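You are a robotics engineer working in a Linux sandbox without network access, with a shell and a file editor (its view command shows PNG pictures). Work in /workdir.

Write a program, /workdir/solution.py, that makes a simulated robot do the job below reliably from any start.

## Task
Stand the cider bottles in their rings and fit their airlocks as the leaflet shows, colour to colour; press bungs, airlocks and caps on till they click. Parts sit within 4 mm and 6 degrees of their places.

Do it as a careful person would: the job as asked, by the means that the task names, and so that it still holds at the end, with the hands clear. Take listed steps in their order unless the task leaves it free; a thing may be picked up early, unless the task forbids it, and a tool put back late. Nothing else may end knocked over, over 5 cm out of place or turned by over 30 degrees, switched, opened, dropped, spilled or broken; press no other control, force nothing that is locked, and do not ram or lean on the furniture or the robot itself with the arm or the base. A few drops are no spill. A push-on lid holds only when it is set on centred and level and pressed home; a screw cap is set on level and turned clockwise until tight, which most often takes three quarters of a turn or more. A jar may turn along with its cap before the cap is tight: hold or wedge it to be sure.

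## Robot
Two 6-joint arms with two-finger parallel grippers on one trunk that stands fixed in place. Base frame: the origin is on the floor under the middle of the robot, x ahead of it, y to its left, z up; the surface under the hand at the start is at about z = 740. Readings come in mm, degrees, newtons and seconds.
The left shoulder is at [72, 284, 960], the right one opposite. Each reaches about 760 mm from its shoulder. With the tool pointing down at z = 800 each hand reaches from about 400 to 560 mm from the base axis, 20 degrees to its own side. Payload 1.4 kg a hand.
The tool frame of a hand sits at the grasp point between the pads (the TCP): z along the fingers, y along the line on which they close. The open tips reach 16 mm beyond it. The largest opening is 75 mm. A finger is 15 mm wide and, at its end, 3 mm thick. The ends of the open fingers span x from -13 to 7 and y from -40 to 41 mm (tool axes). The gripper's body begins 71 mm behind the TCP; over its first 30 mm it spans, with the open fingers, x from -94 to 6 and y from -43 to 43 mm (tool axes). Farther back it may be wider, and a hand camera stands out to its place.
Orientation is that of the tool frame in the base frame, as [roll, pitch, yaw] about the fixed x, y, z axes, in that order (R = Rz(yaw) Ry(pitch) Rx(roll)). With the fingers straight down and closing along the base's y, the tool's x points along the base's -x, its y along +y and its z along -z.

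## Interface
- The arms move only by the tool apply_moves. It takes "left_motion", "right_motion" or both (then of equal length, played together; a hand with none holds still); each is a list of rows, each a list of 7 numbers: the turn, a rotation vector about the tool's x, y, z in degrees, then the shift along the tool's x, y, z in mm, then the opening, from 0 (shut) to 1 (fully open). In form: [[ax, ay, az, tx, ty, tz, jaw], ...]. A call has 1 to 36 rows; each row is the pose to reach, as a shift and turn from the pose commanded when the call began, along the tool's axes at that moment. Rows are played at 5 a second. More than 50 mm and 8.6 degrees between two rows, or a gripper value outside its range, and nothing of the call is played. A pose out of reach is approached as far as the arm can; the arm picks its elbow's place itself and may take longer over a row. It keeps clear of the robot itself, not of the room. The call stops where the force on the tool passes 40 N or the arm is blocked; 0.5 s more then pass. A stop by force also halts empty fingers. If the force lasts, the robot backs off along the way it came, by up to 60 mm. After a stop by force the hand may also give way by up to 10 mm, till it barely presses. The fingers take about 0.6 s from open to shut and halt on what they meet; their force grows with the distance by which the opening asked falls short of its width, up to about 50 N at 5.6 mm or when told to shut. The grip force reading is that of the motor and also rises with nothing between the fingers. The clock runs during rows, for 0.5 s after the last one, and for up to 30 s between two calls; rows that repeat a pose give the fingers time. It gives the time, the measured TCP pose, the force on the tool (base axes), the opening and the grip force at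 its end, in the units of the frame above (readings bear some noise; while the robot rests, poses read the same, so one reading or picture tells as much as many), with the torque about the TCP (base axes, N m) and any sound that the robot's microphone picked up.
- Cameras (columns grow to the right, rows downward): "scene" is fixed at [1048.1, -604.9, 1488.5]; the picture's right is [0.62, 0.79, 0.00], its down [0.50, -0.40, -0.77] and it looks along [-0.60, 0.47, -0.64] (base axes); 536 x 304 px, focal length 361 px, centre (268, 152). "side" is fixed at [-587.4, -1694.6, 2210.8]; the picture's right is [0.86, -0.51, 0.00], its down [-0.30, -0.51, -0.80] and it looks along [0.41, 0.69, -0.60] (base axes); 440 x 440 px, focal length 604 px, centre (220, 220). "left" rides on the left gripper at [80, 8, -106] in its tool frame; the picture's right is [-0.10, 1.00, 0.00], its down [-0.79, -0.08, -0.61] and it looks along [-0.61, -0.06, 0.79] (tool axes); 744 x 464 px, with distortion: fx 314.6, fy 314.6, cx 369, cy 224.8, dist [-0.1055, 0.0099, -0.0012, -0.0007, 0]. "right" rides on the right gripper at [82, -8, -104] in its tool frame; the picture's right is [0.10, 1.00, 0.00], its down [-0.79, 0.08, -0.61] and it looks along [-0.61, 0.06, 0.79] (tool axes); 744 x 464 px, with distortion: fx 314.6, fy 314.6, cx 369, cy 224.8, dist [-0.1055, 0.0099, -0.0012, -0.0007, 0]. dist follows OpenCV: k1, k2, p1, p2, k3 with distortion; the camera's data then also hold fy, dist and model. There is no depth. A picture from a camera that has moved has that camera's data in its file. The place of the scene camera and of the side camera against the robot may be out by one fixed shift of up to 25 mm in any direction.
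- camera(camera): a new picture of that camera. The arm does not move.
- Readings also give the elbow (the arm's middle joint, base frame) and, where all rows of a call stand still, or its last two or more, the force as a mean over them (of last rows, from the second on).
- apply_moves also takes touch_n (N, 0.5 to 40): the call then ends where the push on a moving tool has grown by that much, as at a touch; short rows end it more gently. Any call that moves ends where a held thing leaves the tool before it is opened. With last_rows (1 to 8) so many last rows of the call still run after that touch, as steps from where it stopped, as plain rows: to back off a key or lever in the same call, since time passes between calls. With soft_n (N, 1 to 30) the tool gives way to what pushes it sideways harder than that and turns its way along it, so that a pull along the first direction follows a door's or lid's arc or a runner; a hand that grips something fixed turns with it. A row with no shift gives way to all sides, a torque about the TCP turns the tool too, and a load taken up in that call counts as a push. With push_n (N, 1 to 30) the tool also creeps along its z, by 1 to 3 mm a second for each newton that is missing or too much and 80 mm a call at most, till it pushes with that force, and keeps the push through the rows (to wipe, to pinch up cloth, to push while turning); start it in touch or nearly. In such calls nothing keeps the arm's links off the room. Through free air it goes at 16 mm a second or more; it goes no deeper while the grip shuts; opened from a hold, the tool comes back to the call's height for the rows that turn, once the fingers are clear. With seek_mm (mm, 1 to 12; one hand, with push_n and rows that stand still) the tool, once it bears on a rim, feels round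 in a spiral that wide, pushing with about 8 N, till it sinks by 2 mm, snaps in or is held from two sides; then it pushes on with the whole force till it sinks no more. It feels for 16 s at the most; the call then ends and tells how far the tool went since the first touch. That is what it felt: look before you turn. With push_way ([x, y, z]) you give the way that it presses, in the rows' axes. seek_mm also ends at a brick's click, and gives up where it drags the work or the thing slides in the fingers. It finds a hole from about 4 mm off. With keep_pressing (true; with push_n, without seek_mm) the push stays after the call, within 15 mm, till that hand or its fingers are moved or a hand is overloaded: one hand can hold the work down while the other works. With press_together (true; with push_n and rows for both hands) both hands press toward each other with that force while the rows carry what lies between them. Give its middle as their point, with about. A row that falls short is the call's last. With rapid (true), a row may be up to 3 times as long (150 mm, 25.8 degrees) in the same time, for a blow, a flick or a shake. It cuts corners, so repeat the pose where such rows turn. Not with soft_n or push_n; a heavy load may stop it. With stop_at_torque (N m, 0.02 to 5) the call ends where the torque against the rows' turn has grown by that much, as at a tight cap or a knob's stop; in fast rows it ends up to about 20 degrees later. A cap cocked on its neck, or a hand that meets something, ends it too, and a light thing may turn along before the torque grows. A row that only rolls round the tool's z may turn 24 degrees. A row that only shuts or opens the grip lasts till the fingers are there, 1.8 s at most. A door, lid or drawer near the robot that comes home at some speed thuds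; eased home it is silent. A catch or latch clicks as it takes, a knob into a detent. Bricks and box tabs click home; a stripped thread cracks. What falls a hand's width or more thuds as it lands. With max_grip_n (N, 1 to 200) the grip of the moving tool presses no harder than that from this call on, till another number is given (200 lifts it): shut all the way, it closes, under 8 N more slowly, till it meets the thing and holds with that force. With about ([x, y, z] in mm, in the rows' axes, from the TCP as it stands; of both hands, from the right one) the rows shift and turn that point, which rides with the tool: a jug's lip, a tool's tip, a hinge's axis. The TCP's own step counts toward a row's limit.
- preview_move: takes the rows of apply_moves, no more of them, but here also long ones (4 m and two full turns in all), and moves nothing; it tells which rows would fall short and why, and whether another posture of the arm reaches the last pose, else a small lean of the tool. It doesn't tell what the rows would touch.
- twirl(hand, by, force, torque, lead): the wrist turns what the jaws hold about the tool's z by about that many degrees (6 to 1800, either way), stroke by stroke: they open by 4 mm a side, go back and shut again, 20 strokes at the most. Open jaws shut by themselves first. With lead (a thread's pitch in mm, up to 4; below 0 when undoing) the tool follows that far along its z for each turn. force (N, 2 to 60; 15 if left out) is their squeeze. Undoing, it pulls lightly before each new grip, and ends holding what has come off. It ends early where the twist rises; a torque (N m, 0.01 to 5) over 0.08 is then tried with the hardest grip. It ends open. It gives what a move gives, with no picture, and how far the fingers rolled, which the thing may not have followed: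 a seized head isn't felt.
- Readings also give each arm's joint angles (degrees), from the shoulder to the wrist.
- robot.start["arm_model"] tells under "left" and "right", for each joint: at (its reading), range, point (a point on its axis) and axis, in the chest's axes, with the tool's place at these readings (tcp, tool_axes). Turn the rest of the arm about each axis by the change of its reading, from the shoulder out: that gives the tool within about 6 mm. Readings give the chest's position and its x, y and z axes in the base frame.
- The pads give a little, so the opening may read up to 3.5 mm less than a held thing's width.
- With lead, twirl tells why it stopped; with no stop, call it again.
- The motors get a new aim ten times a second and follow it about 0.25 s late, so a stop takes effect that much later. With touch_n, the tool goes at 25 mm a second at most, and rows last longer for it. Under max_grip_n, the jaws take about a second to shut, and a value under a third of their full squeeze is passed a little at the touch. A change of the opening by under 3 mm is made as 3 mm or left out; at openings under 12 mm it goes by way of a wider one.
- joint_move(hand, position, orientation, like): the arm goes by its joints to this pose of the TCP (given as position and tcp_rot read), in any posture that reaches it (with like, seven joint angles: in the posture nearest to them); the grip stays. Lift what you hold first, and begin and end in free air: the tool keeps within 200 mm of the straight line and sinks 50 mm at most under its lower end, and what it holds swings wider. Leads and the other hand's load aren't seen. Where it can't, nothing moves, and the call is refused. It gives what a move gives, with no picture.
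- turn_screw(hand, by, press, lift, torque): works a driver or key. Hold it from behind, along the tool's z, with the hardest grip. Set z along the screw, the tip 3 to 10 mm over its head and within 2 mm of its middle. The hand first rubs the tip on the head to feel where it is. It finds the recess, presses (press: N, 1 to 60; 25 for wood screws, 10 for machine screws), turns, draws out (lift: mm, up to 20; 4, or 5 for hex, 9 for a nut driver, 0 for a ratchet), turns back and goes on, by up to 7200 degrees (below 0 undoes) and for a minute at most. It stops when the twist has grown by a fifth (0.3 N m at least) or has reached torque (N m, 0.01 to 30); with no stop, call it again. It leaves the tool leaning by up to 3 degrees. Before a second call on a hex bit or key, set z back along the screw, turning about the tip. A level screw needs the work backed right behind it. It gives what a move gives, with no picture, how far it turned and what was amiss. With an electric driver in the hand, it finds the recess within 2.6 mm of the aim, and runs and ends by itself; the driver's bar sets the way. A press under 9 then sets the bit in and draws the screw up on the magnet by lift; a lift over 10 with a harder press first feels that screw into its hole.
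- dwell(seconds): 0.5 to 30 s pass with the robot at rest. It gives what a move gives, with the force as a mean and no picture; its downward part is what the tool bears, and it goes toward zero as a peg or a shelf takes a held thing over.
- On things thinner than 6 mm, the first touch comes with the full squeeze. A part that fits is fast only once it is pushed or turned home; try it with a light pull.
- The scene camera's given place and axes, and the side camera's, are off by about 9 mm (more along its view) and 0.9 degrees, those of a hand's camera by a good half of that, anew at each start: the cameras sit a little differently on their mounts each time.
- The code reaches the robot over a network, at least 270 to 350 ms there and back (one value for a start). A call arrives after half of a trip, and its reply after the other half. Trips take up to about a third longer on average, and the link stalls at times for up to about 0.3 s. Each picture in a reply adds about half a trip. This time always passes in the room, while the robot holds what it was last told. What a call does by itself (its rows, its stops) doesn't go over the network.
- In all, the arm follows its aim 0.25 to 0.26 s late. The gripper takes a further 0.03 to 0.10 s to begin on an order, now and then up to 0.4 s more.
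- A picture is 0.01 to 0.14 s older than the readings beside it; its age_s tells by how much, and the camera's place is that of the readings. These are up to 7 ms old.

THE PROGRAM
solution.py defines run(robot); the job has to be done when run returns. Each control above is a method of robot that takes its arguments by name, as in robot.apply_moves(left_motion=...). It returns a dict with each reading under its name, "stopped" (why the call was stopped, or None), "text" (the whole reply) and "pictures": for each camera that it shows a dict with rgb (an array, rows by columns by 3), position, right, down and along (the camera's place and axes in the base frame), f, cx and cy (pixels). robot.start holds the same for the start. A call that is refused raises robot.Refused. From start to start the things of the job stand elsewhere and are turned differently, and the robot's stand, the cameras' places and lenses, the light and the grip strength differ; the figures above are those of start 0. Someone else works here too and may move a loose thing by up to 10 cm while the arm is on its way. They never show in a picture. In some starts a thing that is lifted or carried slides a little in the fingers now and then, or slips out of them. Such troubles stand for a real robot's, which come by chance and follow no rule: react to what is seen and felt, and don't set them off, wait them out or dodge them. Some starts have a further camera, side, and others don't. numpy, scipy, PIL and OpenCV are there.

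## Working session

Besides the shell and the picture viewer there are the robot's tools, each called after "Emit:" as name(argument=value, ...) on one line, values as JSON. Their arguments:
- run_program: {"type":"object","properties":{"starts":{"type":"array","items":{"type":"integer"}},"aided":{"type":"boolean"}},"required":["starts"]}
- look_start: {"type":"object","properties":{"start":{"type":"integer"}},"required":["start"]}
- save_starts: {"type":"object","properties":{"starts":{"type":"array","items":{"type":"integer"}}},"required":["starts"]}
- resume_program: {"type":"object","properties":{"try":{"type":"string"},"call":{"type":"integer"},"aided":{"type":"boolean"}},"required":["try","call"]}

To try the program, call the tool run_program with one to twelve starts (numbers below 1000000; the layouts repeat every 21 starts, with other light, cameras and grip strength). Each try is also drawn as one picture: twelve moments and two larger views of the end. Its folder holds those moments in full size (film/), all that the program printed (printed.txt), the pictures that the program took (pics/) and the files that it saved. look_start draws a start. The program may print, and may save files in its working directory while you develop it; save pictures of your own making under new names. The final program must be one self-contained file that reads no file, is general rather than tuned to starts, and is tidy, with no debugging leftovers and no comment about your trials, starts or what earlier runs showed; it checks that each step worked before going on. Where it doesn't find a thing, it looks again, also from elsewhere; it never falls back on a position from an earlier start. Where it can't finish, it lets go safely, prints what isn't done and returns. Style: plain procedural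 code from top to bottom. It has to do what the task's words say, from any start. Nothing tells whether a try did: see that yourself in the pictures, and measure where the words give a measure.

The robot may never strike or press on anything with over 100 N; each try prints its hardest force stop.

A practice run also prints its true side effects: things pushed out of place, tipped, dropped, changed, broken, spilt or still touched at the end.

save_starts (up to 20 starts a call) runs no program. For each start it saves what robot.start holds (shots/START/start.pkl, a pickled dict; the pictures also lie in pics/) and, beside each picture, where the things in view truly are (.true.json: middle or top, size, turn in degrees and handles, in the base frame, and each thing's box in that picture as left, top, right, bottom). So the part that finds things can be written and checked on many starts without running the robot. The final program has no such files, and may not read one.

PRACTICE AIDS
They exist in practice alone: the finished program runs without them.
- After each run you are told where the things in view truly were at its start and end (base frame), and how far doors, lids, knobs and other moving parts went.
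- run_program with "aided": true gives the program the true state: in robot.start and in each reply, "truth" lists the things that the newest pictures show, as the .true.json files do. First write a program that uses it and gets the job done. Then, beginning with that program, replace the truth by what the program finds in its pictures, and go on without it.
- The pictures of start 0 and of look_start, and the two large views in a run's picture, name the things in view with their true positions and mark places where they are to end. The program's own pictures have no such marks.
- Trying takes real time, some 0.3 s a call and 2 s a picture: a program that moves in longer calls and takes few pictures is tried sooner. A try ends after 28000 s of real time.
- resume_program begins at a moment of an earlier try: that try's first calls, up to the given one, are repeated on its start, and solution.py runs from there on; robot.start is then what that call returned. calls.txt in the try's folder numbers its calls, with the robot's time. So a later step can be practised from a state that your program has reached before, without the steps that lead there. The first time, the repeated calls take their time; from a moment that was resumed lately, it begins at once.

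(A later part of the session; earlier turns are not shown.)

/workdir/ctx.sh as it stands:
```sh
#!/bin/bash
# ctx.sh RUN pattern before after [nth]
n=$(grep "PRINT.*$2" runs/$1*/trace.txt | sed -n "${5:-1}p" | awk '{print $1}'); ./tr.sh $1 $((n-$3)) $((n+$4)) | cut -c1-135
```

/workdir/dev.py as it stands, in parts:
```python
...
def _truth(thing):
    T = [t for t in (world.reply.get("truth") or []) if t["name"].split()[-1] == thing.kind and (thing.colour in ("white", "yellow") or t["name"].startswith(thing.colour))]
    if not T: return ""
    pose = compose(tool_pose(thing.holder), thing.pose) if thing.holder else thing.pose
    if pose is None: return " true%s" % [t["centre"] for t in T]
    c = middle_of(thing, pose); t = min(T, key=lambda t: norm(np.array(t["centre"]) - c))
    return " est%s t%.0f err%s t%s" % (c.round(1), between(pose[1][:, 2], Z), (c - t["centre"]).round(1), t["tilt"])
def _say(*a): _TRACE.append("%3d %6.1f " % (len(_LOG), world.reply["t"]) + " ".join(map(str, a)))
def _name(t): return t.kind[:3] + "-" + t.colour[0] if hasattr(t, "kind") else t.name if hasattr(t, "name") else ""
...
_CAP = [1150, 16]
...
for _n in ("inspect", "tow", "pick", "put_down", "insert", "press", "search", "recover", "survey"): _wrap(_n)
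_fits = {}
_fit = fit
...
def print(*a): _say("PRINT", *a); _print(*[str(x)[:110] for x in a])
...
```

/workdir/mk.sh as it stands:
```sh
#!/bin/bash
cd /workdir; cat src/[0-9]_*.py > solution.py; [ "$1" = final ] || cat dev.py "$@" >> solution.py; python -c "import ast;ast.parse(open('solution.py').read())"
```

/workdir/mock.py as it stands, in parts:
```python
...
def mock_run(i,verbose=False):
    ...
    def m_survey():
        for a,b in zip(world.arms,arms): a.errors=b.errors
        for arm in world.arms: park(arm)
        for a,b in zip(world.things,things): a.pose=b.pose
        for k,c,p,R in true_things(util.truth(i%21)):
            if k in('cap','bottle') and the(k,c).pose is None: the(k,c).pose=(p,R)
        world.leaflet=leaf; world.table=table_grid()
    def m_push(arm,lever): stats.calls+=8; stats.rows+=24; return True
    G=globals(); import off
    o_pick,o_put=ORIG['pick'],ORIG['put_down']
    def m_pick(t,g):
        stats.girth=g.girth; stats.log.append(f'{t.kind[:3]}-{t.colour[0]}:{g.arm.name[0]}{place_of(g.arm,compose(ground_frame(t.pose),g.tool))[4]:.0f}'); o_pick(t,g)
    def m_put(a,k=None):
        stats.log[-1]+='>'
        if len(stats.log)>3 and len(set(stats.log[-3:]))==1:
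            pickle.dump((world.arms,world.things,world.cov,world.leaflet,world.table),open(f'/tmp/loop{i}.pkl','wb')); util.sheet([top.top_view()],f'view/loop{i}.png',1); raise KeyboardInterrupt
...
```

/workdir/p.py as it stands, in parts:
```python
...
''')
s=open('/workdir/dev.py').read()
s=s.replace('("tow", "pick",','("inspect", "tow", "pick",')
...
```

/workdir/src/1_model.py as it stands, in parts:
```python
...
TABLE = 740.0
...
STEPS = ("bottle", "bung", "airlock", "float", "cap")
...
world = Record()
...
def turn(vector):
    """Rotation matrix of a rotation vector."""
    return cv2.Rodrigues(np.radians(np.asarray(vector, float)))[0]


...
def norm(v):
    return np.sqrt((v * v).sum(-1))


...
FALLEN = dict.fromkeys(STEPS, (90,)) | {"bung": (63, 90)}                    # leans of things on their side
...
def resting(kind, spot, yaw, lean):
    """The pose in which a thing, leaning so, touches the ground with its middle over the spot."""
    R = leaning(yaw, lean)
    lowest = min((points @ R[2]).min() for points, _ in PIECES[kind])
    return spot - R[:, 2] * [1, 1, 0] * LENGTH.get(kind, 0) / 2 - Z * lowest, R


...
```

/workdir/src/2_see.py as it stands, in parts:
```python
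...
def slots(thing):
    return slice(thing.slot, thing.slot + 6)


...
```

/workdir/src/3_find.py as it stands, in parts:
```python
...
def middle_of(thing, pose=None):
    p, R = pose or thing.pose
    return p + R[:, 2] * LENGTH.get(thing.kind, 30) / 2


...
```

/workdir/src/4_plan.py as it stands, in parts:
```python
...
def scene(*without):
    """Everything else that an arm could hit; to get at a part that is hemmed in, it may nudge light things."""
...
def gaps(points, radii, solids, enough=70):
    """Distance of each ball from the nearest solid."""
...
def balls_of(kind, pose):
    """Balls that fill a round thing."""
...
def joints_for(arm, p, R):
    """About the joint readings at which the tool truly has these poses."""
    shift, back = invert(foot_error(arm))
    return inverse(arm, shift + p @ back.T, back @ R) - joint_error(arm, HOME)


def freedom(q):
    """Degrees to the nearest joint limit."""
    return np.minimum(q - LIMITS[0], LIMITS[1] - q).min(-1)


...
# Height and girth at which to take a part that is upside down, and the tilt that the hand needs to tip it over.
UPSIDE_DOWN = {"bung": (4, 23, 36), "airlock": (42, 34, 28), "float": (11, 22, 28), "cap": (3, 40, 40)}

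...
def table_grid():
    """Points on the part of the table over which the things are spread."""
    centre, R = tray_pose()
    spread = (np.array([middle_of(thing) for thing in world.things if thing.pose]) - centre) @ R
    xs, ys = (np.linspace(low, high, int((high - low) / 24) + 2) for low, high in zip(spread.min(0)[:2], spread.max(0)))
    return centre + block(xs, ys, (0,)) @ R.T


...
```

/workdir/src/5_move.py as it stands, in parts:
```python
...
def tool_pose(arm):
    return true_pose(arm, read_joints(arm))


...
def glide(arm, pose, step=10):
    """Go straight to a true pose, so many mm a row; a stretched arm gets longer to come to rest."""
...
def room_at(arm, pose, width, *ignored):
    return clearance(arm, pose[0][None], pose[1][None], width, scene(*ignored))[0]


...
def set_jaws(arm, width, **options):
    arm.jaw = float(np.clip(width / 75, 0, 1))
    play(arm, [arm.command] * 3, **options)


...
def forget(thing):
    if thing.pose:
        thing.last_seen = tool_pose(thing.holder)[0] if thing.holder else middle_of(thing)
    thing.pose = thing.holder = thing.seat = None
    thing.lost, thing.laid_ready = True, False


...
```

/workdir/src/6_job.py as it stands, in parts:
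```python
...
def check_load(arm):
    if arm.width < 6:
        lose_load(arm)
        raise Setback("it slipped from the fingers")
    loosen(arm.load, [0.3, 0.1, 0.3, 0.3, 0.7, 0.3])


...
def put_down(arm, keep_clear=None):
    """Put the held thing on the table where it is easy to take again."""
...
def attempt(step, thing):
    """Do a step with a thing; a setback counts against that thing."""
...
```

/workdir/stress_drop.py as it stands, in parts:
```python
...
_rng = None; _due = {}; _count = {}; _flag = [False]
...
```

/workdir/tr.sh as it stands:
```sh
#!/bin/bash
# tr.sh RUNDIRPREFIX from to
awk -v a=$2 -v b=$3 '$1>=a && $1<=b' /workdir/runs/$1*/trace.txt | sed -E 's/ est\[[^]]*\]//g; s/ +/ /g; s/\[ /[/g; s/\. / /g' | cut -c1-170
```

```bash
cd /workdir && python - <<'E'
s=open('mock.py').read()
s=s.replace('''        world.leaflet=leaf; world.table=table_grid()
''','''        world.leaflet=leaf; world.table=table_grid()
        if os.environ.get('FALL'):
            rng=np.random.default_rng([int(os.environ['FALL']),i])
            for kind in STEPS[1:]:
                t=[x for x in world.things if x.kind==kind and x.pose][rng.integers(3)]; lean=rng.choice([180,180,*FALLEN[kind]])
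                for _ in range(20):
                    pose=resting(kind,np.r_[middle_of(t)[:2],TABLE],rng.uniform(0,360),lean); B=balls_of(kind,pose)
                    if gaps(B[:,:3],B[:,3],scene(t)[1:]).min()>0: t.pose=pose; stats.log.append(f'({kind[:3]}-{t.colour[0]}{lean})'); break
''')
open('mock.py','w').write(s)
E
export OMP_NUM_THREADS=1 OPENBLAS_NUM_THREADS=1; (FALL=1 timeout 560 python mock.py 0 2 4 6 8 10 12 > o1 2>&1 &); FALL=1 timeout 560 python mock.py 1 3 5 7 9 11 13 > o2 2>&1; sleep 15; cat o1 o2 | sed -E 's/bot-.:[lr][0-9]+>? //g' | cut -c1-420
```

```text
L0 (bun-g63) (air-r180) (flo-w180) (cap-r90) bun-b:r16 bun-g:r16> bun-g:r4 bun-r:l36 air-b:r24> air-b:r-24 air-r:r40> air-r:l-16 air-g:r12> air-g:r-24 flo-w:r48 flo-w:r40> flo-w:r-12 flo-w:r28 cap-g:r28 cap-b:r28 cap-r:r-24 OK | 419c 2849r 122p 25s
L2 (bun-g180) (air-r180) (flo-w90) (cap-r180) cap-b:l24> flo-w:l16> flo-w:l40> bun-r:l52 bun-b:l28 bun-g:r16> bun-g:l16> bun-g:l12> bun-g:l20> bun-g:l20> bun-g:l16> bun-g:l20> bun-g:l8> bun-g:l20> bun-g:l24> bun-g:l16> bun-g:l16> [Not fitted: green bung, red cap, green cap, blue cap, red airlock, green airlock, blue airlock, white float, white float, white float] | 275c 1556r 95p 100s
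L4 (bun-g180) (air-g90) (flo-w90) (cap-r180) bun-r:l20 bun-g:l16> bun-g:l16> bun-g:l12> bun-b:l16 bun-g:l16> bun-g:l12> bun-g:l12> bun-g:l16> bun-g:l16> bun-g:l16> | 202c 1164r 69p 77s
L6 (bun-b180) (air-b90) (flo-w90) (cap-r180) flo-w:r40> bun-g:r24 bun-r:r36 bun-b:r16> bun-b:r20> bun-b:r12> bun-b:r16> bun-b:l24> bun-b:l16> bun-b:r12> bun-b:r20> bun-b:r12> bun-b:r24> bun-b:r24> bun-b:r16> [Not fitted: blue bung, red cap, green cap, blue cap, red airlock, green airlock, blue airlock, white float, white float, white float] | 253c 1499r 87p 115s
L8 (bun-r63) (air-b90) (flo-w90) (cap-b90) air-r:l38> flo-w:l54> bun-g:l56 bun-b:r44 bun-r:r16> bun-r:l4 air-r:l-16 air-g:r50> air-g:l-24 air-b:r20> air-b:l-12 flo-w:l28 flo-w:l24> flo-w:l-12 flo-w:l42 cap-b:r24> cap-b:l-16 cap-g:l28 cap-r:l28 OK | 453c 2987r 130p 61s
L1 (bun-g180) (air-g180) (flo-w90) (cap-b180) bun-r:l32> [green bung: no hand can get at it] [green bung: no hand can get at it] [green bung: no hand can get at it] [green bung: no hand can get at it] bun-r:l16 bun-b:r40 [green bung: no hand can get at it] [green bung: no hand can get at it] [green bung: no hand can get at it] [green bung: no hand can get at it] [green bung: no hand can get at it] [green bung: no han
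L3 (bun-g180) (air-b180) (flo-w90) (cap-b180) bun-r:r42> bun-r:l16 bun-g:r24> bun-g:l16> bun-g:l8> bun-b:l28 bun-g:l16> bun-g:l12> bun-g:l20> bun-g:l16> bun-g:l16> bun-g:l16> | 215c 1269r 73p 76s
L5 (bun-b180) (air-b90) (flo-w180) (cap-g180) air-g:l16> flo-w:r50> bun-r:r56> bun-r:l12 bun-g:l40 bun-b:l16> bun-b:l16> bun-b:l12> bun-b:l16> bun-b:l12> bun-b:l20> bun-b:l16> bun-b:l12> bun-b:l16> bun-b:l12> bun-b:l16> bun-b:l20> [Not fitted: blue bung, red cap, green cap, blue cap, red airlock, green airlock, blue airlock, white float, white float, white float] | 273c 1575r 95p 109s
L7 LIMIT10 (bun-b180) (air-g180) (flo-w90) (cap-g180) bun-b:r40> bun-b:l-20 bun-g:l56 bun-r:l16 air-g:r40> air-g:l-20 air-b:l32> air-b:l-20 air-r:r16> air-r:l-24 flo-w:l46 flo-w:l20 flo-w:l-20 cap-r:r20> cap-r:l20 cap-b:l20 cap-g:r52> cap-g:l-20 OK | 444c 2990r 126p 59s
L9 (bun-r63) (air-b180) (flo-w180) (cap-r90) bun-b:l54 bun-g:r40 bun-r:r16> bun-r:l4 air-g:r28> air-g:l-24 air-r:r16> air-r:l-16 air-b:r40> air-b:r-24 flo-w:r56> flo-w:l28 flo-w:r40> flo-w:l-12 LIMIT6 LIMIT7 LIMIT5 flo-w:l40 cap-g:l28 cap-r:r16> cap-r:l-24 cap-b:l36 OK | 455c 3112r 130p 50s
L11 (bun-b180) (air-r90) (flo-w180) (cap-g180) bun-r:r48 bun-g:r32 bun-b:r16> bun-b:r16> bun-b:r16> | 148c 916r 49p 28s
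L13 (bun-r90) (air-b180) (flo-w180) (cap-r180) bun-b:r24 bun-g:l32 bun-r:r16> bun-r:l4 air-b:r40> air-b:r-20 air-g:r36> air-g:l-24 air-r:r16> air-r:l-12 flo-w:r52> flo-w:l24 flo-w:r48 flo-w:r40> flo-w:r-12 cap-b:r32 cap-r:l52> cap-r:l-24 cap-g:r42 OK | 448c 3132r 130p 45s
```

```bash
cd /workdir && sed -i 's/UPSIDE_DOWN = {"bung": (4, 23, 36)/UPSIDE_DOWN = {"bung": (15, 34, 36)/' src/4_plan.py; export OMP_NUM_THREADS=1 OPENBLAS_NUM_THREADS=1; (FALL=1 timeout 560 python mock.py 2 4 6 10 12 14 16 18 20 > o1 2>&1 &); FALL=1 timeout 560 python mock.py 1 3 5 11 15 17 19 > o2 2>&1; sleep 60; cat > msum2.py <<'E'
import sys,re
for l in sys.stdin:
    F=re.findall(r'\((\w+-\w)(\d+)\)',l); L=l.split()[0]
    print(L,' | '.join(f'{n}{a}: '+' '.join(re.findall(re.escape(n)+r':(\S+)',l)) for n,a in F if n[:3] in('bun','cap')),*set(re.findall(r'\[[a-zA-Z][^\]]*\]',l)),'OK' if ' OK ' in l else 'FAIL')
E
cat o1 o2 | python msum2.py | cut -c1-260
```

```text
L2 bun-g180: l48> l-24 | cap-r180: r52> l-16 OK
L4 bun-g180: l48> l-24 | cap-r180: l52> l-24 OK
L6 bun-b180: r48> r-24 | cap-r180: r52> l-12 OK
L10 bun-r90: r50> l4 | cap-b90: r16> l-24 OK
L12 bun-b63: r4 | cap-b180: l52> l-24 OK
L14 bun-b63: l16> l4 | cap-g180: r52> l-16 OK
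L12 bun-b63: r4 | cap-b180: l52> l-24 OK
L1 bun-g180: r48> l-12 | cap-b180: r52> r-24 OK
L3 bun-g180: r48> l-12 | cap-b180: r52> l-12 OK
L5 bun-b180: l48> l-20 | cap-g180:  FAIL
L11 bun-b180: r48> r-24 | cap-g180: r52> r-24 OK
L15 bun-r90: r54> l4 | cap-g180: r52> r-24 OK
L17 bun-b63: r16> l4 | cap-g90: r16> l-16 OK
L19 bun-r180: l48> l-24 | cap-g180: r52> l16> l-20 OK
```

```bash
cd /workdir && sleep 100; grep -a "^L5" o2 | cut -c1-700; grep -a "^L1[68]\|^L20" o1 | python msum2.py | cut -c1-260
```

```text
L5 (bun-b180) (air-b90) (flo-w180) (cap-g180) air-g:l16> bot-g:l36 bot-r:l36 bot-b:l36 flo-w:r50> bun-r:r56> bun-r:l12 bun-g:l40 bun-b:l48> bun-b:l-20 LIMIT6 air-g:l-16 air-r:r32> air-r:l-16 air-b:l28> NOPATH[ -5. 555. 796. -36.  28.  -0.][ 38. 322. 786.   0.  28.  -0.][14. 25.] | 265c 1796r 79p 49s
L16 bun-g180: l48> l-24 | cap-g90: r56> l28 OK
L18 bun-g180: l48> l-16 | cap-b90: r16> l-24 OK
L20 bun-g63: r28> l4 | cap-b180: r52> r-24 OK
```

```bash
cd /workdir && cat > stress_flip.py <<'E'
# ======== practice only: turn each cap over, topple each bung
_done = set(); _rng = np.random.default_rng(1)
_advance0, _pick0, _ends0 = advance, pick, ends_agree
def advance(thing):
    global ends_agree
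    if thing.kind == "cap" and thing.pose and thing.slot not in _done and len(_done) < 5:
        _done.add(thing.slot); ends_agree = lambda v, t, p: 0 if t is thing else _ends0(v, t, p); _say("STRESS flip")
        thing.pose = resting("cap", np.r_[thing.pose[0][:2], TABLE], 0, 180)
        for _ in range(5):
            if thing.holder: attempt(lambda part: put_down(part.holder), thing)
            elif not thing.pose or thing.pose[1][2, 2] > 0.75: break
            else: attempt(relay, thing)
        ends_agree = _ends0; thing.failures = 0; _say("STRESS flipped", _truth(thing))
        if not thing.holder: forget(thing)
        return
    return _advance0(thing)
def pick(thing, grasp):
    _pick0(thing, grasp)
    if thing.kind == "bung" and thing.slot not in _done:
        _done.add(thing.slot); arm = grasp.arm; p, R = tool_pose(arm)
        for k in range(60):
            goal = (p + 45 * Z, turn(Z * _rng.uniform(-40, 40)) @ R @ turn(Y * _rng.choice([-1, 1]) * (75 - k / 2)))
            if room_at(arm, goal, 50) > 15 and freedom(joints_for(arm, goal[0][None], goal[1][None]))[0] > 5: break
        else: return
        _say("STRESS drop"); glide(arm, (p + 45 * Z, R)); glide(arm, goal); arm.load = None
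        try: set_jaws(arm, 55); set_jaws(arm, 0)
        finally: arm.load = thing
        check_load(arm)
_CAP[:] = [1500, 30]
E
python - <<'E'
s=open('/workdir/dev.py').read()
s=s.replace('_fits = {}','''_hollow = shows_hollow
def shows_hollow(view, thing, pose, end):
    r = _hollow(view, thing, pose, end)
    if thing.kind == "cap" and r > 0 and thing.pose and norm(thing.pose[0] - pose[0]) < 6 and norm(world.cov[slots(thing), slots(thing)].diagonal()[:2]) < 100: _say("     open", _name(thing), end)
    return r
_fits = {}''')
open('/workdir/dev.py','w').write(s)
E
bash mk.sh stress_flip.py; python -c "
import random; random.seed(7); s=[random.randrange(1000,40000)*21+l for l in (16,17,18,19,20,3,13,6)]; print(s)"
```

```text
[466678, 228623, 564393, 87463, 120707, 758502, 150541, 524271]
```

Emit:
run_program(starts=[688532,466678,228623,564393,87463,120707,758502,150541,524271], aided=true)

```text
start 688532: the program ran to its end; ended at 2335 s after 1205 calls; force stops 0; side effects: none; picture: runs/039_start688532/film.png
truly, at the start (base frame, mm): red trial bottle middle [421.0, 658.0, 812.0], turned 15.0 degrees; airlock float middle [536.0, 342.0, 762.0], turned -152.0 degrees; green trial bottle middle [555.0, 433.0, 812.0], turned -175.0 degrees; airlock float middle [721.0, -133.0, 762.0], turned -161.0 degrees; blue trial bottle middle [439.0, 491.0, 812.0], turned 1.0 degrees; airlock float middle [300.0, 118.0, 762.0], turned 156.0 degrees; red bung middle [735.0, -84.0, 753.0], turned -80.0 degrees; red airlock middle [620.0, -95.0, 757.0], turned 9.0 degrees; red airlock cap middle [559.0, -305.0, 747.0], turned -27.0 degrees; green bung middle [500.0, -180.0, 753.0], turned 57.0 degrees; green airlock middle [531.0,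 110.0, 757.0], turned -131.0 degrees; green airlock cap middle [413.0, -134.0, 747.0], turned 85.0 degrees; blue bung middle [324.0, -59.0, 753.0], turned -131.0 degrees; blue airlock middle [639.0, 232.0, 757.0], turned 22.0 degrees; blue airlock cap middle [271.0, -152.0, 747.0], turned 92.0 degrees
truly, at the end (base frame, mm): red trial bottle middle [449.0, 350.0, 832.0], turned -23.0 degrees; airlock float middle [447.0, 149.0, 959.0], turned 102.0 degrees; green trial bottle middle [451.0, 250.0, 832.0], turned 162.0 degrees; airlock float middle [451.0, 350.0, 959.0], turned -92.0 degrees; blue trial bottle middle [449.0, 150.0, 832.0], turned -48.0 degrees; airlock float middle [452.0, 251.0, 959.0], turned -177.0 degrees; red bung middle [449.0, 350.0, 906.0], turned 22.0 degrees; red airlock middle [449.0, 350.0, 944.0], turned 173.0 degrees; red airlock cap middle [449.0, 350.0, 983.0], turned -163.0 degrees; green bung middle [451.0, 250.0, 906.0], turned 99.0 degrees; green airlock middle [451.0, 250.0, 944.0], turned 170.0 degrees; green airlock cap middle [451.0, 250.0, 983.0], turned 52.0 degrees; blue bung middle [449.0, 150.0, 906.0], turned -174.0 degrees; blue airlock middle [449.0, 150.0, 944.0], turned 124.0 degrees; blue airlock cap middle [449.0, 150.0, 983.0], turned 131.0 degrees
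red bottle: it slipped from the fingers
blue bung: it slipped from the fingers
blue bung: it slipped from the fingers
blue bung: it does not go in
green airlock: it has moved
white float: no free way
white float: no free way
red cap: it has moved
green cap: it has moved
green cap: it has moved
green cap: it has moved
red cap: it has moved
red cap: it has moved
red cap: it has moved
green cap: it has moved
red cap: it has moved
green cap: it has moved
green cap: it has moved
green cap: it has moved
All three bottles are fitted.
calls 1205 pics 272 t 2335 cpu 195

start 466678: the program ran to its end; ended at 2145 s after 997 calls; force stops 0; side effects: none; picture: runs/039_start466678/film.png
truly, at the start (base frame, mm): red trial bottle middle [442.0, 427.0, 812.0], turned 153.0 degrees; airlock float middle [692.0, -71.0, 762.0], turned 22.0 degrees; green trial bottle middle [447.0, 700.0, 812.0], turned -86.0 degrees; airlock float middle [597.0, -316.0, 762.0], turned -48.0 degrees; blue trial bottle middle [588.0, 497.0, 812.0], turned 20.0 degrees; airlock float middle [394.0, -209.0, 762.0], turned 3.0 degrees; red bung middle [550.0, -241.0, 753.0], turned 40.0 degrees; red airlock middle [374.0, 156.0, 757.0], turned -14.0 degrees; red airlock cap middle [355.0, 200.0, 747.0], turned -41.0 degrees; green bung middle [495.0, -140.0, 753.0], turned 67.0 degrees; green airlock middle [645.0, 349.0, 757.0], turned -103.0 degrees; green airlock cap middle [649.0, 93.0, 747.0], turned -45.0 degrees; blue bung middle [321.0, -114.0, 753.0], turned 159.0 degrees; blue airlock middle [660.0, 163.0, 757.0], turned -173.0 degrees; blue airlock cap middle [617.0, 250.0, 747.0], turned 74.0 degrees; airlock rack middle [610.0, -100.0, 755.0], turned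 -90.0 degrees
truly, at the end (base frame, mm): 
red bottle: it slipped from the fingers
red bottle: it slipped from the fingers
red bung: it slipped from the fingers
green bung: it slipped from the fingers
blue bung: it slipped from the fingers
green cap: it has moved
blue cap: it has moved
blue cap: it has moved
blue cap: it has moved
green cap: it has moved
blue cap: it has moved
green cap: it has moved
blue cap: it has moved
green cap: it has moved
green cap: it has moved
blue cap: it has moved
blue cap: it has moved
blue cap: it slipped from the fingers
Not fitted: blue cap
calls 997 pics 237 t 2145 cpu 168

start 228623: the program ran to its end; ended at 1991 s after 936 calls; force stops 0; side effects: none; picture: runs/039_start228623/film.png
truly, at the start (base frame, mm): red trial bottle middle [336.0, 601.0, 812.0], turned -147.0 degrees; airlock float middle [589.0, 341.0, 762.0], turned -104.0 degrees; green trial bottle middle [341.0, 416.0, 812.0], turned 172.0 degrees; airlock float middle [657.0, 234.0, 762.0], turned 175.0 degrees; blue trial bottle middle [533.0, 605.0, 812.0], turned 163.0 degrees; airlock float middle [611.0, 180.0, 762.0], turned 178.0 degrees; red bung middle [371.0, -103.0, 753.0], turned -57.0 degrees; red airlock middle [652.0, -193.0, 757.0], turned -106.0 degrees; red airlock cap middle [553.0, -139.0, 747.0], turned -11.0 degrees; green bung middle [704.0, 79.0, 753.0], turned 66.0 degrees; green airlock middle [390.0, 129.0, 757.0], turned 32.0 degrees; green airlock cap middle [275.0, 57.0, 747.0], turned 32.0 degrees; blue bung middle [471.0, -232.0, 753.0], turned 153.0 degrees; blue airlock middle [470.0, -45.0, 757.0], turned 46.0 degrees; blue airlock cap middle [676.0, 171.0, 747.0], turned 6.0 degrees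; airlock rack middle [610.0, 0.0, 755.0], turned -90.0 degrees
truly, at the end (base frame, mm): red trial bottle middle [499.0, 398.0, 832.0], turned 178.0 degrees; airlock float middle [499.0, 399.0, 959.0], turned -114.0 degrees; green trial bottle middle [501.0, 300.0, 832.0], turned 148.0 degrees; airlock float middle [500.0, 300.0, 959.0], turned -179.0 degrees; blue trial bottle middle [501.0, 199.0, 832.0], turned 117.0 degrees; airlock float middle [498.0, 201.0, 959.0], turned 97.0 degrees; red bung middle [499.0, 398.0, 906.0], turned -55.0 degrees; red airlock middle [499.0, 398.0, 944.0], turned 156.0 degrees; red airlock cap middle [279.0, 575.0, 747.0], turned -54.0 degrees; green bung middle [501.0, 300.0, 906.0], turned 83.0 degrees; green airlock middle [501.0, 300.0, 944.0], turned -167.0 degrees; green airlock cap middle [501.0, 300.0, 983.0], turned 92.0 degrees; blue bung middle [501.0, 199.0, 906.0], turned 153.0 degrees; blue airlock middle [501.0, 199.0, 944.0], turned 111.0 degrees; blue airlock cap middle [320.0, 412.0, 747.0], turned 102.0 degrees
red bung: it slipped from the fingers
blue cap: it has moved
red cap: it has moved
red cap: it has moved
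blue cap: it has moved
red cap: it has moved
red cap: it has moved
blue cap: it has moved
red cap: it has moved
blue cap: it has moved
red cap: it has moved
blue cap: it has moved
red cap: it has moved
red cap: it has moved
blue cap: it has moved
red cap: it has moved
Not fitted: red cap, blue cap
calls 936 pics 210 t 1991 cpu 184

start 564393: the program ran to its end; ended at 2097 s after 957 calls; force stops 0; side effects: none; picture: runs/039_start564393/film.png
truly, at the start (base frame, mm): red trial bottle middle [401.0, 384.0, 812.0], turned 25.0 degrees; airlock float middle [664.0, -67.0, 762.0], turned -143.0 degrees; green trial bottle middle [539.0, 309.0, 812.0], turned 108.0 degrees; airlock float middle [518.0, -112.0, 762.0], turned -142.0 degrees; blue trial bottle middle [390.0, 160.0, 812.0], turned -61.0 degrees; airlock float middle [276.0, -287.0, 762.0], turned -173.0 degrees; red bung middle [569.0, -361.0, 753.0], turned 17.0 degrees; red airlock middle [515.0, -422.0, 757.0], turned -15.0 degrees; red airlock cap middle [748.0, -91.0, 747.0], turned -9.0 degrees; green bung middle [464.0, -206.0, 753.0], turned 49.0 degrees; green airlock middle [587.0, 106.0, 757.0], turned -54.0 degrees; green airlock cap middle [589.0, -9.0, 747.0], turned 171.0 degrees; blue bung middle [630.0, -332.0, 753.0], turned 129.0 degrees; blue airlock middle [428.0, -434.0, 757.0], turned -48.0 degrees; blue airlock cap middle [378.0, -227.0, 747.0], turned -43.0 degrees; airlock rack middle [610.0, -200.0, 755.0], turned -90.0 degrees
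truly, at the end (base frame, mm): red trial bottle middle [500.0, 200.0, 832.0], turned -3.0 degrees; airlock float middle [501.0, 200.0, 959.0], turned -82.0 degrees; green trial bottle middle [500.0, 100.0, 832.0], turned 82.0 degrees; airlock float middle [499.0, 101.0, 959.0], turned -145.0 degrees; blue trial bottle middle [500.0, -1.0, 832.0], turned -81.0 degrees; airlock float middle [499.0, -1.0, 959.0], turned -149.0 degrees; red bung middle [500.0, 200.0, 906.0], turned 10.0 degrees; red airlock middle [500.0, 200.0, 944.0], turned -158.0 degrees; red airlock cap middle [500.0, 200.0, 983.0], turned 157.0 degrees; green bung middle [500.0, 100.0, 906.0], turned 75.0 degrees; green airlock middle [500.0, 100.0, 944.0], turned 159.0 degrees; green airlock cap middle [500.0, 100.0, 983.0], turned -148.0 degrees; blue bung middle [500.0, -1.0, 906.0], turned 10.0 degrees; blue airlock middle [500.0, -1.0, 944.0], turned -145.0 degrees; blue airlock cap middle [500.0, -1.0, 983.0], turned -22.0 degrees
blue bung: it slipped from the fingers
red bung: it slipped from the fingers
blue bung: it has moved
green cap: it has moved
red cap: it has moved
red cap: it has moved
green cap: it has moved
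green cap: it has moved
red cap: it has moved
green cap: it has moved
red cap: it has moved
red cap: it has moved
All three bottles are fitted.
calls 957 pics 218 t 2097 cpu 212

start 87463: the program ran to its end; ended at 2133 s after 942 calls; force stops 0; side effects: none; picture: runs/039_start87463/film.png
truly, at the start (base frame, mm): red trial bottle middle [348.0, 501.0, 812.0], turned 9.0 degrees; airlock float middle [498.0, -273.0, 762.0], turned -152.0 degrees; green trial bottle middle [624.0, 633.0, 812.0], turned -71.0 degrees; airlock float middle [566.0, -27.0, 762.0], turned -78.0 degrees; blue trial bottle middle [404.0, 318.0, 812.0], turned 80.0 degrees; airlock float middle [677.0, 190.0, 762.0], turned -31.0 degrees; red bung middle [536.0, -145.0, 753.0], turned 51.0 degrees; red airlock middle [344.0, 147.0, 757.0], turned -27.0 degrees; red airlock cap middle [602.0, 209.0, 747.0], turned 49.0 degrees; green bung middle [658.0, -212.0, 753.0], turned -32.0 degrees; green airlock middle [721.0, -47.0, 757.0], turned 86.0 degrees; green airlock cap middle [513.0, 52.0, 747.0], turned 76.0 degrees; blue bung middle [388.0, -103.0, 753.0], turned 89.0 degrees; blue airlock middle [424.0, -222.0, 757.0], turned -141.0 degrees; blue airlock cap middle [383.0, 95.0, 747.0], turned 146.0 degrees; airlock rack middle [650.0, -4.0, 755.0], turned -91.0 degrees
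truly, at the end (base frame, mm): 
green bung: it slipped from the fingers
red bung: it slipped from the fingers
blue bung: it slipped from the fingers
red airlock: it slipped from the fingers
red cap: it has moved
green cap: it has moved
red cap: it has moved
red cap: it has moved
red cap: it has moved
red cap: it has moved
red cap: it has moved
red cap: it has moved
red cap: it has moved
Not fitted: red cap
calls 942 pics 231 t 2133 cpu 177

start 120707: the program ran to its end; ended at 2393 s after 942 calls; force stops 0; side effects: cider bung blue on the floor; picture: runs/039_start120707/film.png
truly, at the start (base frame, mm): red trial bottle middle [477.0, 330.0, 812.0], turned 156.0 degrees; airlock float middle [706.0, -69.0, 762.0], turned 98.0 degrees; green trial bottle middle [364.0, 179.0, 812.0], turned 60.0 degrees; airlock float middle [637.0, 36.0, 762.0], turned -93.0 degrees; blue trial bottle middle [616.0, 133.0, 812.0], turned -61.0 degrees; airlock float middle [279.0, -333.0, 762.0], turned 175.0 degrees; red bung middle [635.0, -102.0, 753.0], turned 169.0 degrees; red airlock middle [568.0, -406.0, 757.0], turned 13.0 degrees; red airlock cap middle [309.0, -57.0, 747.0], turned -40.0 degrees; green bung middle [681.0, -489.0, 753.0], turned -74.0 degrees; green airlock middle [447.0, -449.0, 757.0], turned 19.0 degrees; green airlock cap middle [367.0, -346.0, 747.0], turned -127.0 degrees; blue bung middle [490.0, -554.0, 753.0], turned 2.0 degrees; blue airlock middle [374.0, -353.0, 771.0], turned 130.0 degrees; blue airlock cap middle [350.0, 70.0, 747.0], turned 81.0 degrees; airlock rack middle [613.0, -329.0, 755.0], turned -86.0 degrees
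truly, at the end (base frame, mm): red trial bottle middle [500.0, 99.0, 832.0], turned 127.0 degrees; airlock float middle [706.0, -69.0, 762.0], turned 98.0 degrees; green trial bottle middle [499.0, -1.0, 832.0], turned 37.0 degrees; airlock float middle [637.0, 36.0, 762.0], turned -93.0 degrees; blue trial bottle middle [501.0, -102.0, 832.0], turned -87.0 degrees; airlock float middle [279.0, -333.0, 762.0], turned 175.0 degrees; red bung middle [500.0, 99.0, 906.0], turned 173.0 degrees; red airlock middle [568.0, -406.0, 757.0], turned 13.0 degrees; red airlock cap middle [309.0, -57.0, 747.0], turned -40.0 degrees; green bung middle [499.0, -1.0, 906.0], turned -33.0 degrees; green airlock middle [447.0, -449.0, 757.0], turned 19.0 degrees; green airlock cap middle [367.0, -346.0, 747.0], turned -127.0 degrees; blue bung middle [-1335.0, 362.0, 14.0], turned 16.0 degrees; blue airlock middle [374.0, -353.0, 771.0], turned 130.0 degrees; blue airlock cap middle [350.0, 70.0, 747.0], turned 81.0 degrees
blue bung: it slipped from the fingers
blue bung: not found
blue bung: not found
blue bung: not found
blue bung: not found
blue bung: not found
blue bung: not found
blue bung: not found
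blue bung: not found
blue bung: not found
blue bung: not found
Not fitted: blue bung, red cap, green cap, blue cap, red airlock, green airlock, blue airlock, white float, wh
calls 942 pics 392 t 2393 cpu 172

start 758502: the program ran to its end; ended at 3025 s after 1112 calls; force stops 0; side effects: cider bung blue on the floor; picture: runs/039_start758502/film.png
truly, at the start (base frame, mm): red trial bottle middle [318.0, 293.0, 812.0], turned 141.0 degrees; airlock float middle [376.0, -337.0, 762.0], turned -30.0 degrees; green trial bottle middle [598.0, 430.0, 812.0], turned -20.0 degrees; airlock float middle [379.0, 189.0, 762.0], turned -4.0 degrees; blue trial bottle middle [440.0, 383.0, 812.0], turned 132.0 degrees; airlock float middle [368.0, -383.0, 762.0], turned 164.0 degrees; red bung middle [713.0, -319.0, 753.0], turned -15.0 degrees; red airlock middle [475.0, -441.0, 757.0], turned -128.0 degrees; red airlock cap middle [547.0, -342.0, 747.0], turned -136.0 degrees; green bung middle [625.0, -393.0, 753.0], turned 76.0 degrees; green airlock middle [637.0, 56.0, 757.0], turned 70.0 degrees; green airlock cap middle [314.0, -169.0, 747.0], turned -105.0 degrees; blue bung middle [369.0, -33.0, 753.0], turned -147.0 degrees; blue airlock middle [707.0, -170.0, 757.0], turned -88.0 degrees; blue airlock cap middle [666.0, -63.0, 747.0], turned -104.0 degrees
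truly, at the end (base frame, mm): red trial bottle middle [500.0, 201.0, 832.0], turned 151.0 degrees; airlock float middle [376.0, -337.0, 762.0], turned -30.0 degrees; green trial bottle middle [499.0, 99.0, 832.0], turned -59.0 degrees; airlock float middle [379.0, 189.0, 762.0], turned -4.0 degrees; blue trial bottle middle [499.0, 1.0, 832.0], turned 86.0 degrees; airlock float middle [368.0, -383.0, 762.0], turned 164.0 degrees; red bung middle [500.0, 201.0, 906.0], turned 58.0 degrees; red airlock middle [475.0, -441.0, 757.0], turned -128.0 degrees; red airlock cap middle [547.0, -342.0, 747.0], turned -136.0 degrees; green bung middle [499.0, 99.0, 906.0], turned 126.0 degrees; green airlock middle [637.0, 56.0, 757.0], turned 70.0 degrees; green airlock cap middle [314.0, -169.0, 747.0], turned -105.0 degrees; blue bung middle [-1160.0, 50.0, 14.0], turned 134.0 degrees; blue airlock middle [707.0, -170.0, 757.0], turned -88.0 degrees; blue airlock cap middle [666.0, -63.0, 747.0], turned -104.0 degrees
blue bung: it slipped from the fingers
blue bung: not found
blue bung: not found
blue bung: not found
blue bung: not found
blue bung: not found
blue bung: not found
blue bung: not found
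blue bung: not found
blue bung: not found
blue bung: not found
Not fitted: blue bung, red cap, green cap, blue cap, red airlock, green airlock, blue airlock, white float, wh
calls 1112 pics 389 t 3025 cpu 181

start 150541: the program ran to its end; ended at 2111 s after 942 calls; force stops 0; side effects: none; picture: runs/039_start150541/film.png
truly, at the start (base frame, mm): red trial bottle middle [390.0, 376.0, 812.0], turned -118.0 degrees; airlock float middle [707.0, -4.0, 762.0], turned -167.0 degrees; green trial bottle middle [745.0, 402.0, 812.0], turned -91.0 degrees; airlock float middle [593.0, 29.0, 762.0], turned 72.0 degrees; blue trial bottle middle [653.0, 155.0, 812.0], turned -23.0 degrees; airlock float middle [541.0, -466.0, 762.0], turned 99.0 degrees; red bung middle [312.0, -196.0, 753.0], turned -140.0 degrees; red airlock middle [461.0, -353.0, 757.0], turned 8.0 degrees; red airlock cap middle [393.0, -135.0, 747.0], turned 20.0 degrees; green bung middle [458.0, -161.0, 753.0], turned -125.0 degrees; green airlock middle [689.0, -276.0, 757.0], turned -145.0 degrees; green airlock cap middle [389.0, -361.0, 747.0], turned -111.0 degrees; blue bung middle [491.0, -293.0, 753.0], turned 2.0 degrees; blue airlock middle [703.0, -186.0, 757.0], turned 23.0 degrees; blue airlock cap middle [324.0, -2.0, 747.0], turned 42.0 degrees
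truly, at the end (base frame, mm): red trial bottle middle [500.0, 198.0, 832.0], turned -145.0 degrees; airlock float middle [500.0, 198.0, 959.0], turned -118.0 degrees; green trial bottle middle [498.0, 99.0, 832.0], turned -124.0 degrees; airlock float middle [497.0, 98.0, 959.0], turned 41.0 degrees; blue trial bottle middle [499.0, 0.0, 832.0], turned -44.0 degrees; airlock float middle [500.0, -2.0, 959.0], turned 169.0 degrees; red bung middle [500.0, 198.0, 906.0], turned 100.0 degrees; red airlock middle [500.0, 198.0, 944.0], turned 42.0 degrees; red airlock cap middle [500.0, 198.0, 983.0], turned 42.0 degrees; green bung middle [498.0, 99.0, 906.0], turned -115.0 degrees; green airlock middle [498.0, 99.0, 944.0], turned 138.0 degrees; green airlock cap middle [498.0, 99.0, 983.0], turned -57.0 degrees; blue bung middle [499.0, 0.0, 906.0], turned 79.0 degrees; blue airlock middle [499.0, 0.0, 944.0], turned 130.0 degrees; blue airlock cap middle [310.0, 120.0, 747.0], turned -135.0 degrees
blue bung: it slipped from the fingers
green bung: it slipped from the fingers
red bung: it slipped from the fingers
red airlock: something is in the way
blue cap: it has moved
red cap: it has moved
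blue cap: it has moved
blue cap: it has moved
red cap: it has moved
red cap: it has moved
blue cap: it has moved
red cap: it has moved
red cap: it has moved
blue cap: it has moved
red cap: it has moved
blue cap: it has moved
red cap: it has moved
blue cap: it has moved
blue cap: it has moved
Not fitted: blue cap
calls 942 pics 216 t 2111 cpu 192

start 524271: the program ran to its end; ended at 1774 s after 910 calls; force stops 1, the hardest at 40 N; side effects: none; picture: runs/039_start524271/film.png
truly, at the start (base frame, mm): red trial bottle middle [300.0, 390.0, 812.0], turned -46.0 degrees; airlock float middle [599.0, 64.0, 762.0], turned -158.0 degrees; green trial bottle middle [401.0, 257.0, 812.0], turned 152.0 degrees; airlock float middle [691.0, -13.0, 762.0], turned 84.0 degrees; blue trial bottle middle [698.0, 323.0, 812.0], turned 107.0 degrees; airlock float middle [610.0, -109.0, 762.0], turned 139.0 degrees; red bung middle [452.0, -256.0, 753.0], turned -89.0 degrees; red airlock middle [652.0, -178.0, 757.0], turned -95.0 degrees; red airlock cap middle [518.0, -227.0, 747.0], turned -147.0 degrees; green bung middle [556.0, -467.0, 753.0], turned -137.0 degrees; green airlock middle [502.0, -369.0, 757.0], turned 85.0 degrees; green airlock cap middle [460.0, -497.0, 747.0], turned 53.0 degrees; blue bung middle [442.0, -347.0, 753.0], turned -4.0 degrees; blue airlock middle [689.0, -285.0, 757.0], turned -83.0 degrees; blue airlock cap middle [299.0, -242.0, 747.0], turned 108.0 degrees; airlock rack middle [598.0, -297.0, 755.0], turned -90.0 degrees
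truly, at the end (base frame, mm): red trial bottle middle [499.0, 99.0, 832.0], turned -111.0 degrees; airlock float middle [498.0, -4.0, 959.0], turned -129.0 degrees; green trial bottle middle [499.0, -2.0, 832.0], turned 124.0 degrees; blue trial bottle middle [501.0, -100.0, 832.0], turned 63.0 degrees; airlock float middle [503.0, -102.0, 959.0], turned 104.0 degrees; red bung middle [499.0, 99.0, 906.0], turned -55.0 degrees; red airlock middle [499.0, 99.0, 944.0], turned 148.0 degrees; red airlock cap middle [499.0, 99.0, 983.0], turned 55.0 degrees; green bung middle [499.0, -2.0, 906.0], turned -59.0 degrees; green airlock middle [499.0, -2.0, 944.0], turned -98.0 degrees; green airlock cap middle [499.0, -2.0, 983.0], turned 62.0 degrees; blue bung middle [501.0, -100.0, 906.0], turned 4.0 degrees; blue airlock middle [501.0, -100.0, 944.0], turned 173.0 degrees; blue airlock cap middle [501.0, -100.0, 983.0], turned 83.0 degrees
white float: stopped in row 4 (right hand): the force on the tool passed its limit at 40 N (the readings are f
green bung: it slipped from the fingers
blue bung: it slipped from the fingers
blue bung: it has moved
red cap: it has moved
green cap: it is not where it was
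red cap: out of reach
red cap: it has moved
blue cap: it slipped from the fingers
red cap: it has moved
red cap: it has moved
All three bottles are fitted.
calls 910 pics 189 t 1774 cpu 131
```

```bash
cd /workdir && ./ctx.sh 039_start524271 "float: stopped" 16 14; echo; ./ctx.sh 039_start688532 "no free way" 5 8 | grep -v settle
```

```text
 37 73.2 locate rin-r 0.97 
 37 73.2 locate rin-g 0.87 
 37 73.2 locate rin-b 0.92 
 37 73.2 locate bot-r 0.84 t0 err[0.8 -0.5 0.6] t0
 37 73.2 locate bot-g 0.89 t0 err[0.1 -0.3 0.6] t0
 37 73.2 locate bot-b 0.97 t1 err[-2.3 -2 0.8] t0
 37 73.2 locate air-r 0.77 t92 err[-1.7 1 0.1] t90
 37 73.2 locate air-g 0.91 t93 err[-0.4 1.9 0.3] t90
 37 73.2 locate air-b 0.84 t94 err[-2.8 1.2 0.1] t90
 37 73.2 locate rac-y 1.0 t0 err[-1.7 0.8 -0.3] t0
 37 73.2 locate flo-w 0.96 t0 err[-2.7 -1.3 0.3] t0
 37 73.2 locate flo-w 1.0 t0 err[-2.5 -2 0 ] t0
 37 73.2 locate flo-w 0.88 t0 err[-2.5 -0.6 0.3] t0
 37 73.2 pick flo-w ('r', [24.0, 683.0, 779.0, -0.0, 46.0, 0.0], np.float64(22.0))
 39 96.2 look flo-w[1.00 n80 s4.0] t0 err[-1.5 -2 -0 ] t0
 41 99.1 locate flo-w None true[[599.0, 64.0, 762.0], [691.0, -13.0, 762.0], [610.0, -109.0, 762.0]]
 41 99.1 look flo-w[0.93 n84 s2.4] t0 err[0.2 -0.1 -0.1] t0
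 46 105.7 settle miss[1 0.6 0.3] trim[-0.1 -0.3 -0.1 -0.3 -0.2 0 ]
 47 108.5 set_jaws w20.8 f14.1
 48 110.0 HEARD/STOP None stopped in row 4 (right hand): the force on the tool passed its limit at 40 N (the readings are from after th
 48 110.0 PRINT white float: stopped in row 4 (right hand): the force on the tool passed its limit at 40 N (the readings are from after
 48 110.0 recover 
 49 111.6 put_down right 
 50 111.6 locate bot-b None true[[698.0, 323.0, 812.0]]
 50 111.6 locate flo-w None true[[599.0, 64.0, 762.0], [703.0, -10.0, 823.0], [610.0, -109.0, 762.0]]
 50 111.6 look flo-w[0.77 n69 s4.2] t8 err[-19.3 -7 -21.9] t4
 53 125.9 find_slid 0.88 t5 err[-0.4 3.2 -1.6] t7
 53 125.9 look flo-w[0.88 n79 s3.6] t5 err[-0.4 3.2 -1.6] t7
 55 129.1 settle miss[0.5 0.1 0.1] trim[-0.1 -0 0.1 0.3 -0.5 0.2]
 57 132.3 set_jaws w40.8 f0.0
 58 134.1 pick bot-b ('l', [2.0, 635.0, 875.0, -0.0, 42.0, 0.0], np.float64(34.0))
 61 147.7 look bot-b[0.90 n83 s1.7] t1 err[-0.1 -1.3 0.9] t0

779 1413.3 look flo-w[0.99 n85 s1.5] t0 err[-0.7 1.9 -0.6] t0
782 1419.5 set_jaws w21.0 f14.6
783 1421.8 insert left bot-g 
784 1421.8 look flo-w[0.93 n84 s2.4] t1 err[-0.8 1.3 -1.1] t1
784 1421.8 PRINT white float: no free way
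784 1421.8 recover 
785 1425.7 put_down left 
786 1425.7 look flo-w[0.93 n84 s0.3] t1 err[-0.3 1.9 0.1] t1
786 1425.7 PRINT white float: no free way
786 1425.7 recover 
787 1433.9 put_down left 
788 1433.9 look flo-w[0.93 n84 s0.3] t1 err[-0.8 2.7 0.4] t1
792 1449.0 look flo-w[0.86 n77 s0.6] t1 err[-1.8 2.6 -1 ] t0
```

```bash
cd /workdir && awk '/STRESS flip$/{f=1} f' runs/039_start228623/trace.txt | grep -v "settle\|set_jaws\|recover\|find_slid" | sed -E 's/ est\[[^]]*\]//g; s/ +/ /g; s/\[ /[/g; s/\. / /g; s/np.float64//' | cut -c1-110 | head -64
```

```text
586 1145.9 STRESS flip
586 1145.9 pick cap-b ('r', [60.0, 619.0, 757.0, 0.0, 52.0, 0.0], (40.0))
590 1160.3 look cap-b[1.00 n75 s3.4] t180 err[-4.5 -2.2 -0.1] t0
592 1163.1 look cap-b[0.95 n72 s2.1] t180 err[-3.6 -2.3 -0.1] t0
595 1170.5 put_down right 
596 1170.5 look cap-b[0.96 n77 s0.7] t178 err[-3.9 -1.8 -0.4] t0
599 1181.6 look cap-b[0.99 n79 s1.0] t98 err[-1.7 -1.9 -0.9] t81
603 1188.9 pick cap-b ('l', [-29.0, 357.0, 770.0, 3.0, 16.0, 0.0], (40.0))
609 1208.4 locate cap-g 0.96 
609 1208.4 locate cap-b 0.94 
609 1208.4 look cap-b[0.94 n84 s1.4]
609 1208.4 PRINT blue cap: it has moved
609 1208.4 STRESS flipped 
609 1208.4 search cap-b 
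613 1216.4 open cap-b 0
613 1216.4 locate cap-b 0.91 
613 1216.4 STRESS flip
613 1216.4 pick cap-r ('r', [18.0, 511.0, 757.0, 0.0, 52.0, 0.0], (40.0))
616 1228.9 look cap-r[0.99 n70 s2.6]
618 1231.7 locate rac-y None 
618 1231.7 look cap-r[0.88 n67 s2.5]
621 1239.5 put_down right 
622 1239.5 look cap-r[0.97 n78 s1.9]
625 1260.5 look cap-r[0.97 n78 s1.8]
629 1267.7 pick cap-r ('r', [44.0, 329.0, 770.0, 20.0, 16.0, 0.0], (40.0))
632 1273.0 open cap-b 0
632 1273.0 locate cap-r 0.88 
632 1273.0 look cap-r[0.88 n51 s1.1]
632 1273.0 PRINT red cap: it has moved
632 1273.0 pick cap-r ('r', [46.0, 361.0, 757.0, 20.0, 52.0, 0.0], (40.0))
634 1277.8 look cap-r[1.00 n72 s1.2]
636 1280.5 locate rac-y None 
636 1280.5 look cap-r[1.00 n75 s1.7]
640 1288.8 put_down right 
641 1288.8 look cap-r[0.96 n77 s1.0]
644 1308.3 look cap-r[1.00 n80 s1.4]
649 1316.8 pick cap-r ('r', [47.0, 313.0, 770.0, 20.0, 16.0, 0.0], (40.0))
652 1322.3 open cap-b 0
652 1322.3 locate cap-r 1.0 
652 1322.3 look cap-r[1.00 n81 s1.2]
652 1322.3 PRINT red cap: it has moved
652 1322.3 STRESS flipped 
652 1322.3 search cap-r 
654 1325.8 open cap-b 0
656 1331.0 open cap-b 0
656 1331.0 open cap-r 0
656 1331.0 locate cap-r 0.98 
656 1331.0 pick cap-g ('l', [-49.0, 321.0, 761.0, -10.0, 24.0, 0.0], (40.0))
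659 1346.5 open cap-b 0
659 1346.5 look cap-g[0.99 n73 s0.6]
661 1349.1 open cap-b 0
661 1349.1 look cap-g[0.99 n82 s0.7]
666 1358.5 insert left bot-g 
667 1358.5 open cap-b 0
667 1358.5 look cap-g[0.99 n89 s2.1]
670 1365.5 look cap-g[0.94 n67 s0.8] | bot-g[0.94 n84 s0.7]
672 1367.7 look cap-g[0.97 n65 s0.8] | bot-g[0.92 n85 s0.9]
676 1375.0 hook_on True [1 -0.1 -5.4]
678 1376.4 look cap-g[0.97 n64 s0.4] | bot-g[0.93 n71 s0.9]
678 1376.4 sink True
680 1380.6 press cap-g left 
682 1382.3 look cap-g[0.80 n64 s1.1] | bot-g[0.96 n70 s0.8]
696 1401.3 HEARD/STOP snap None
697 1403.8 push_until_click True
```

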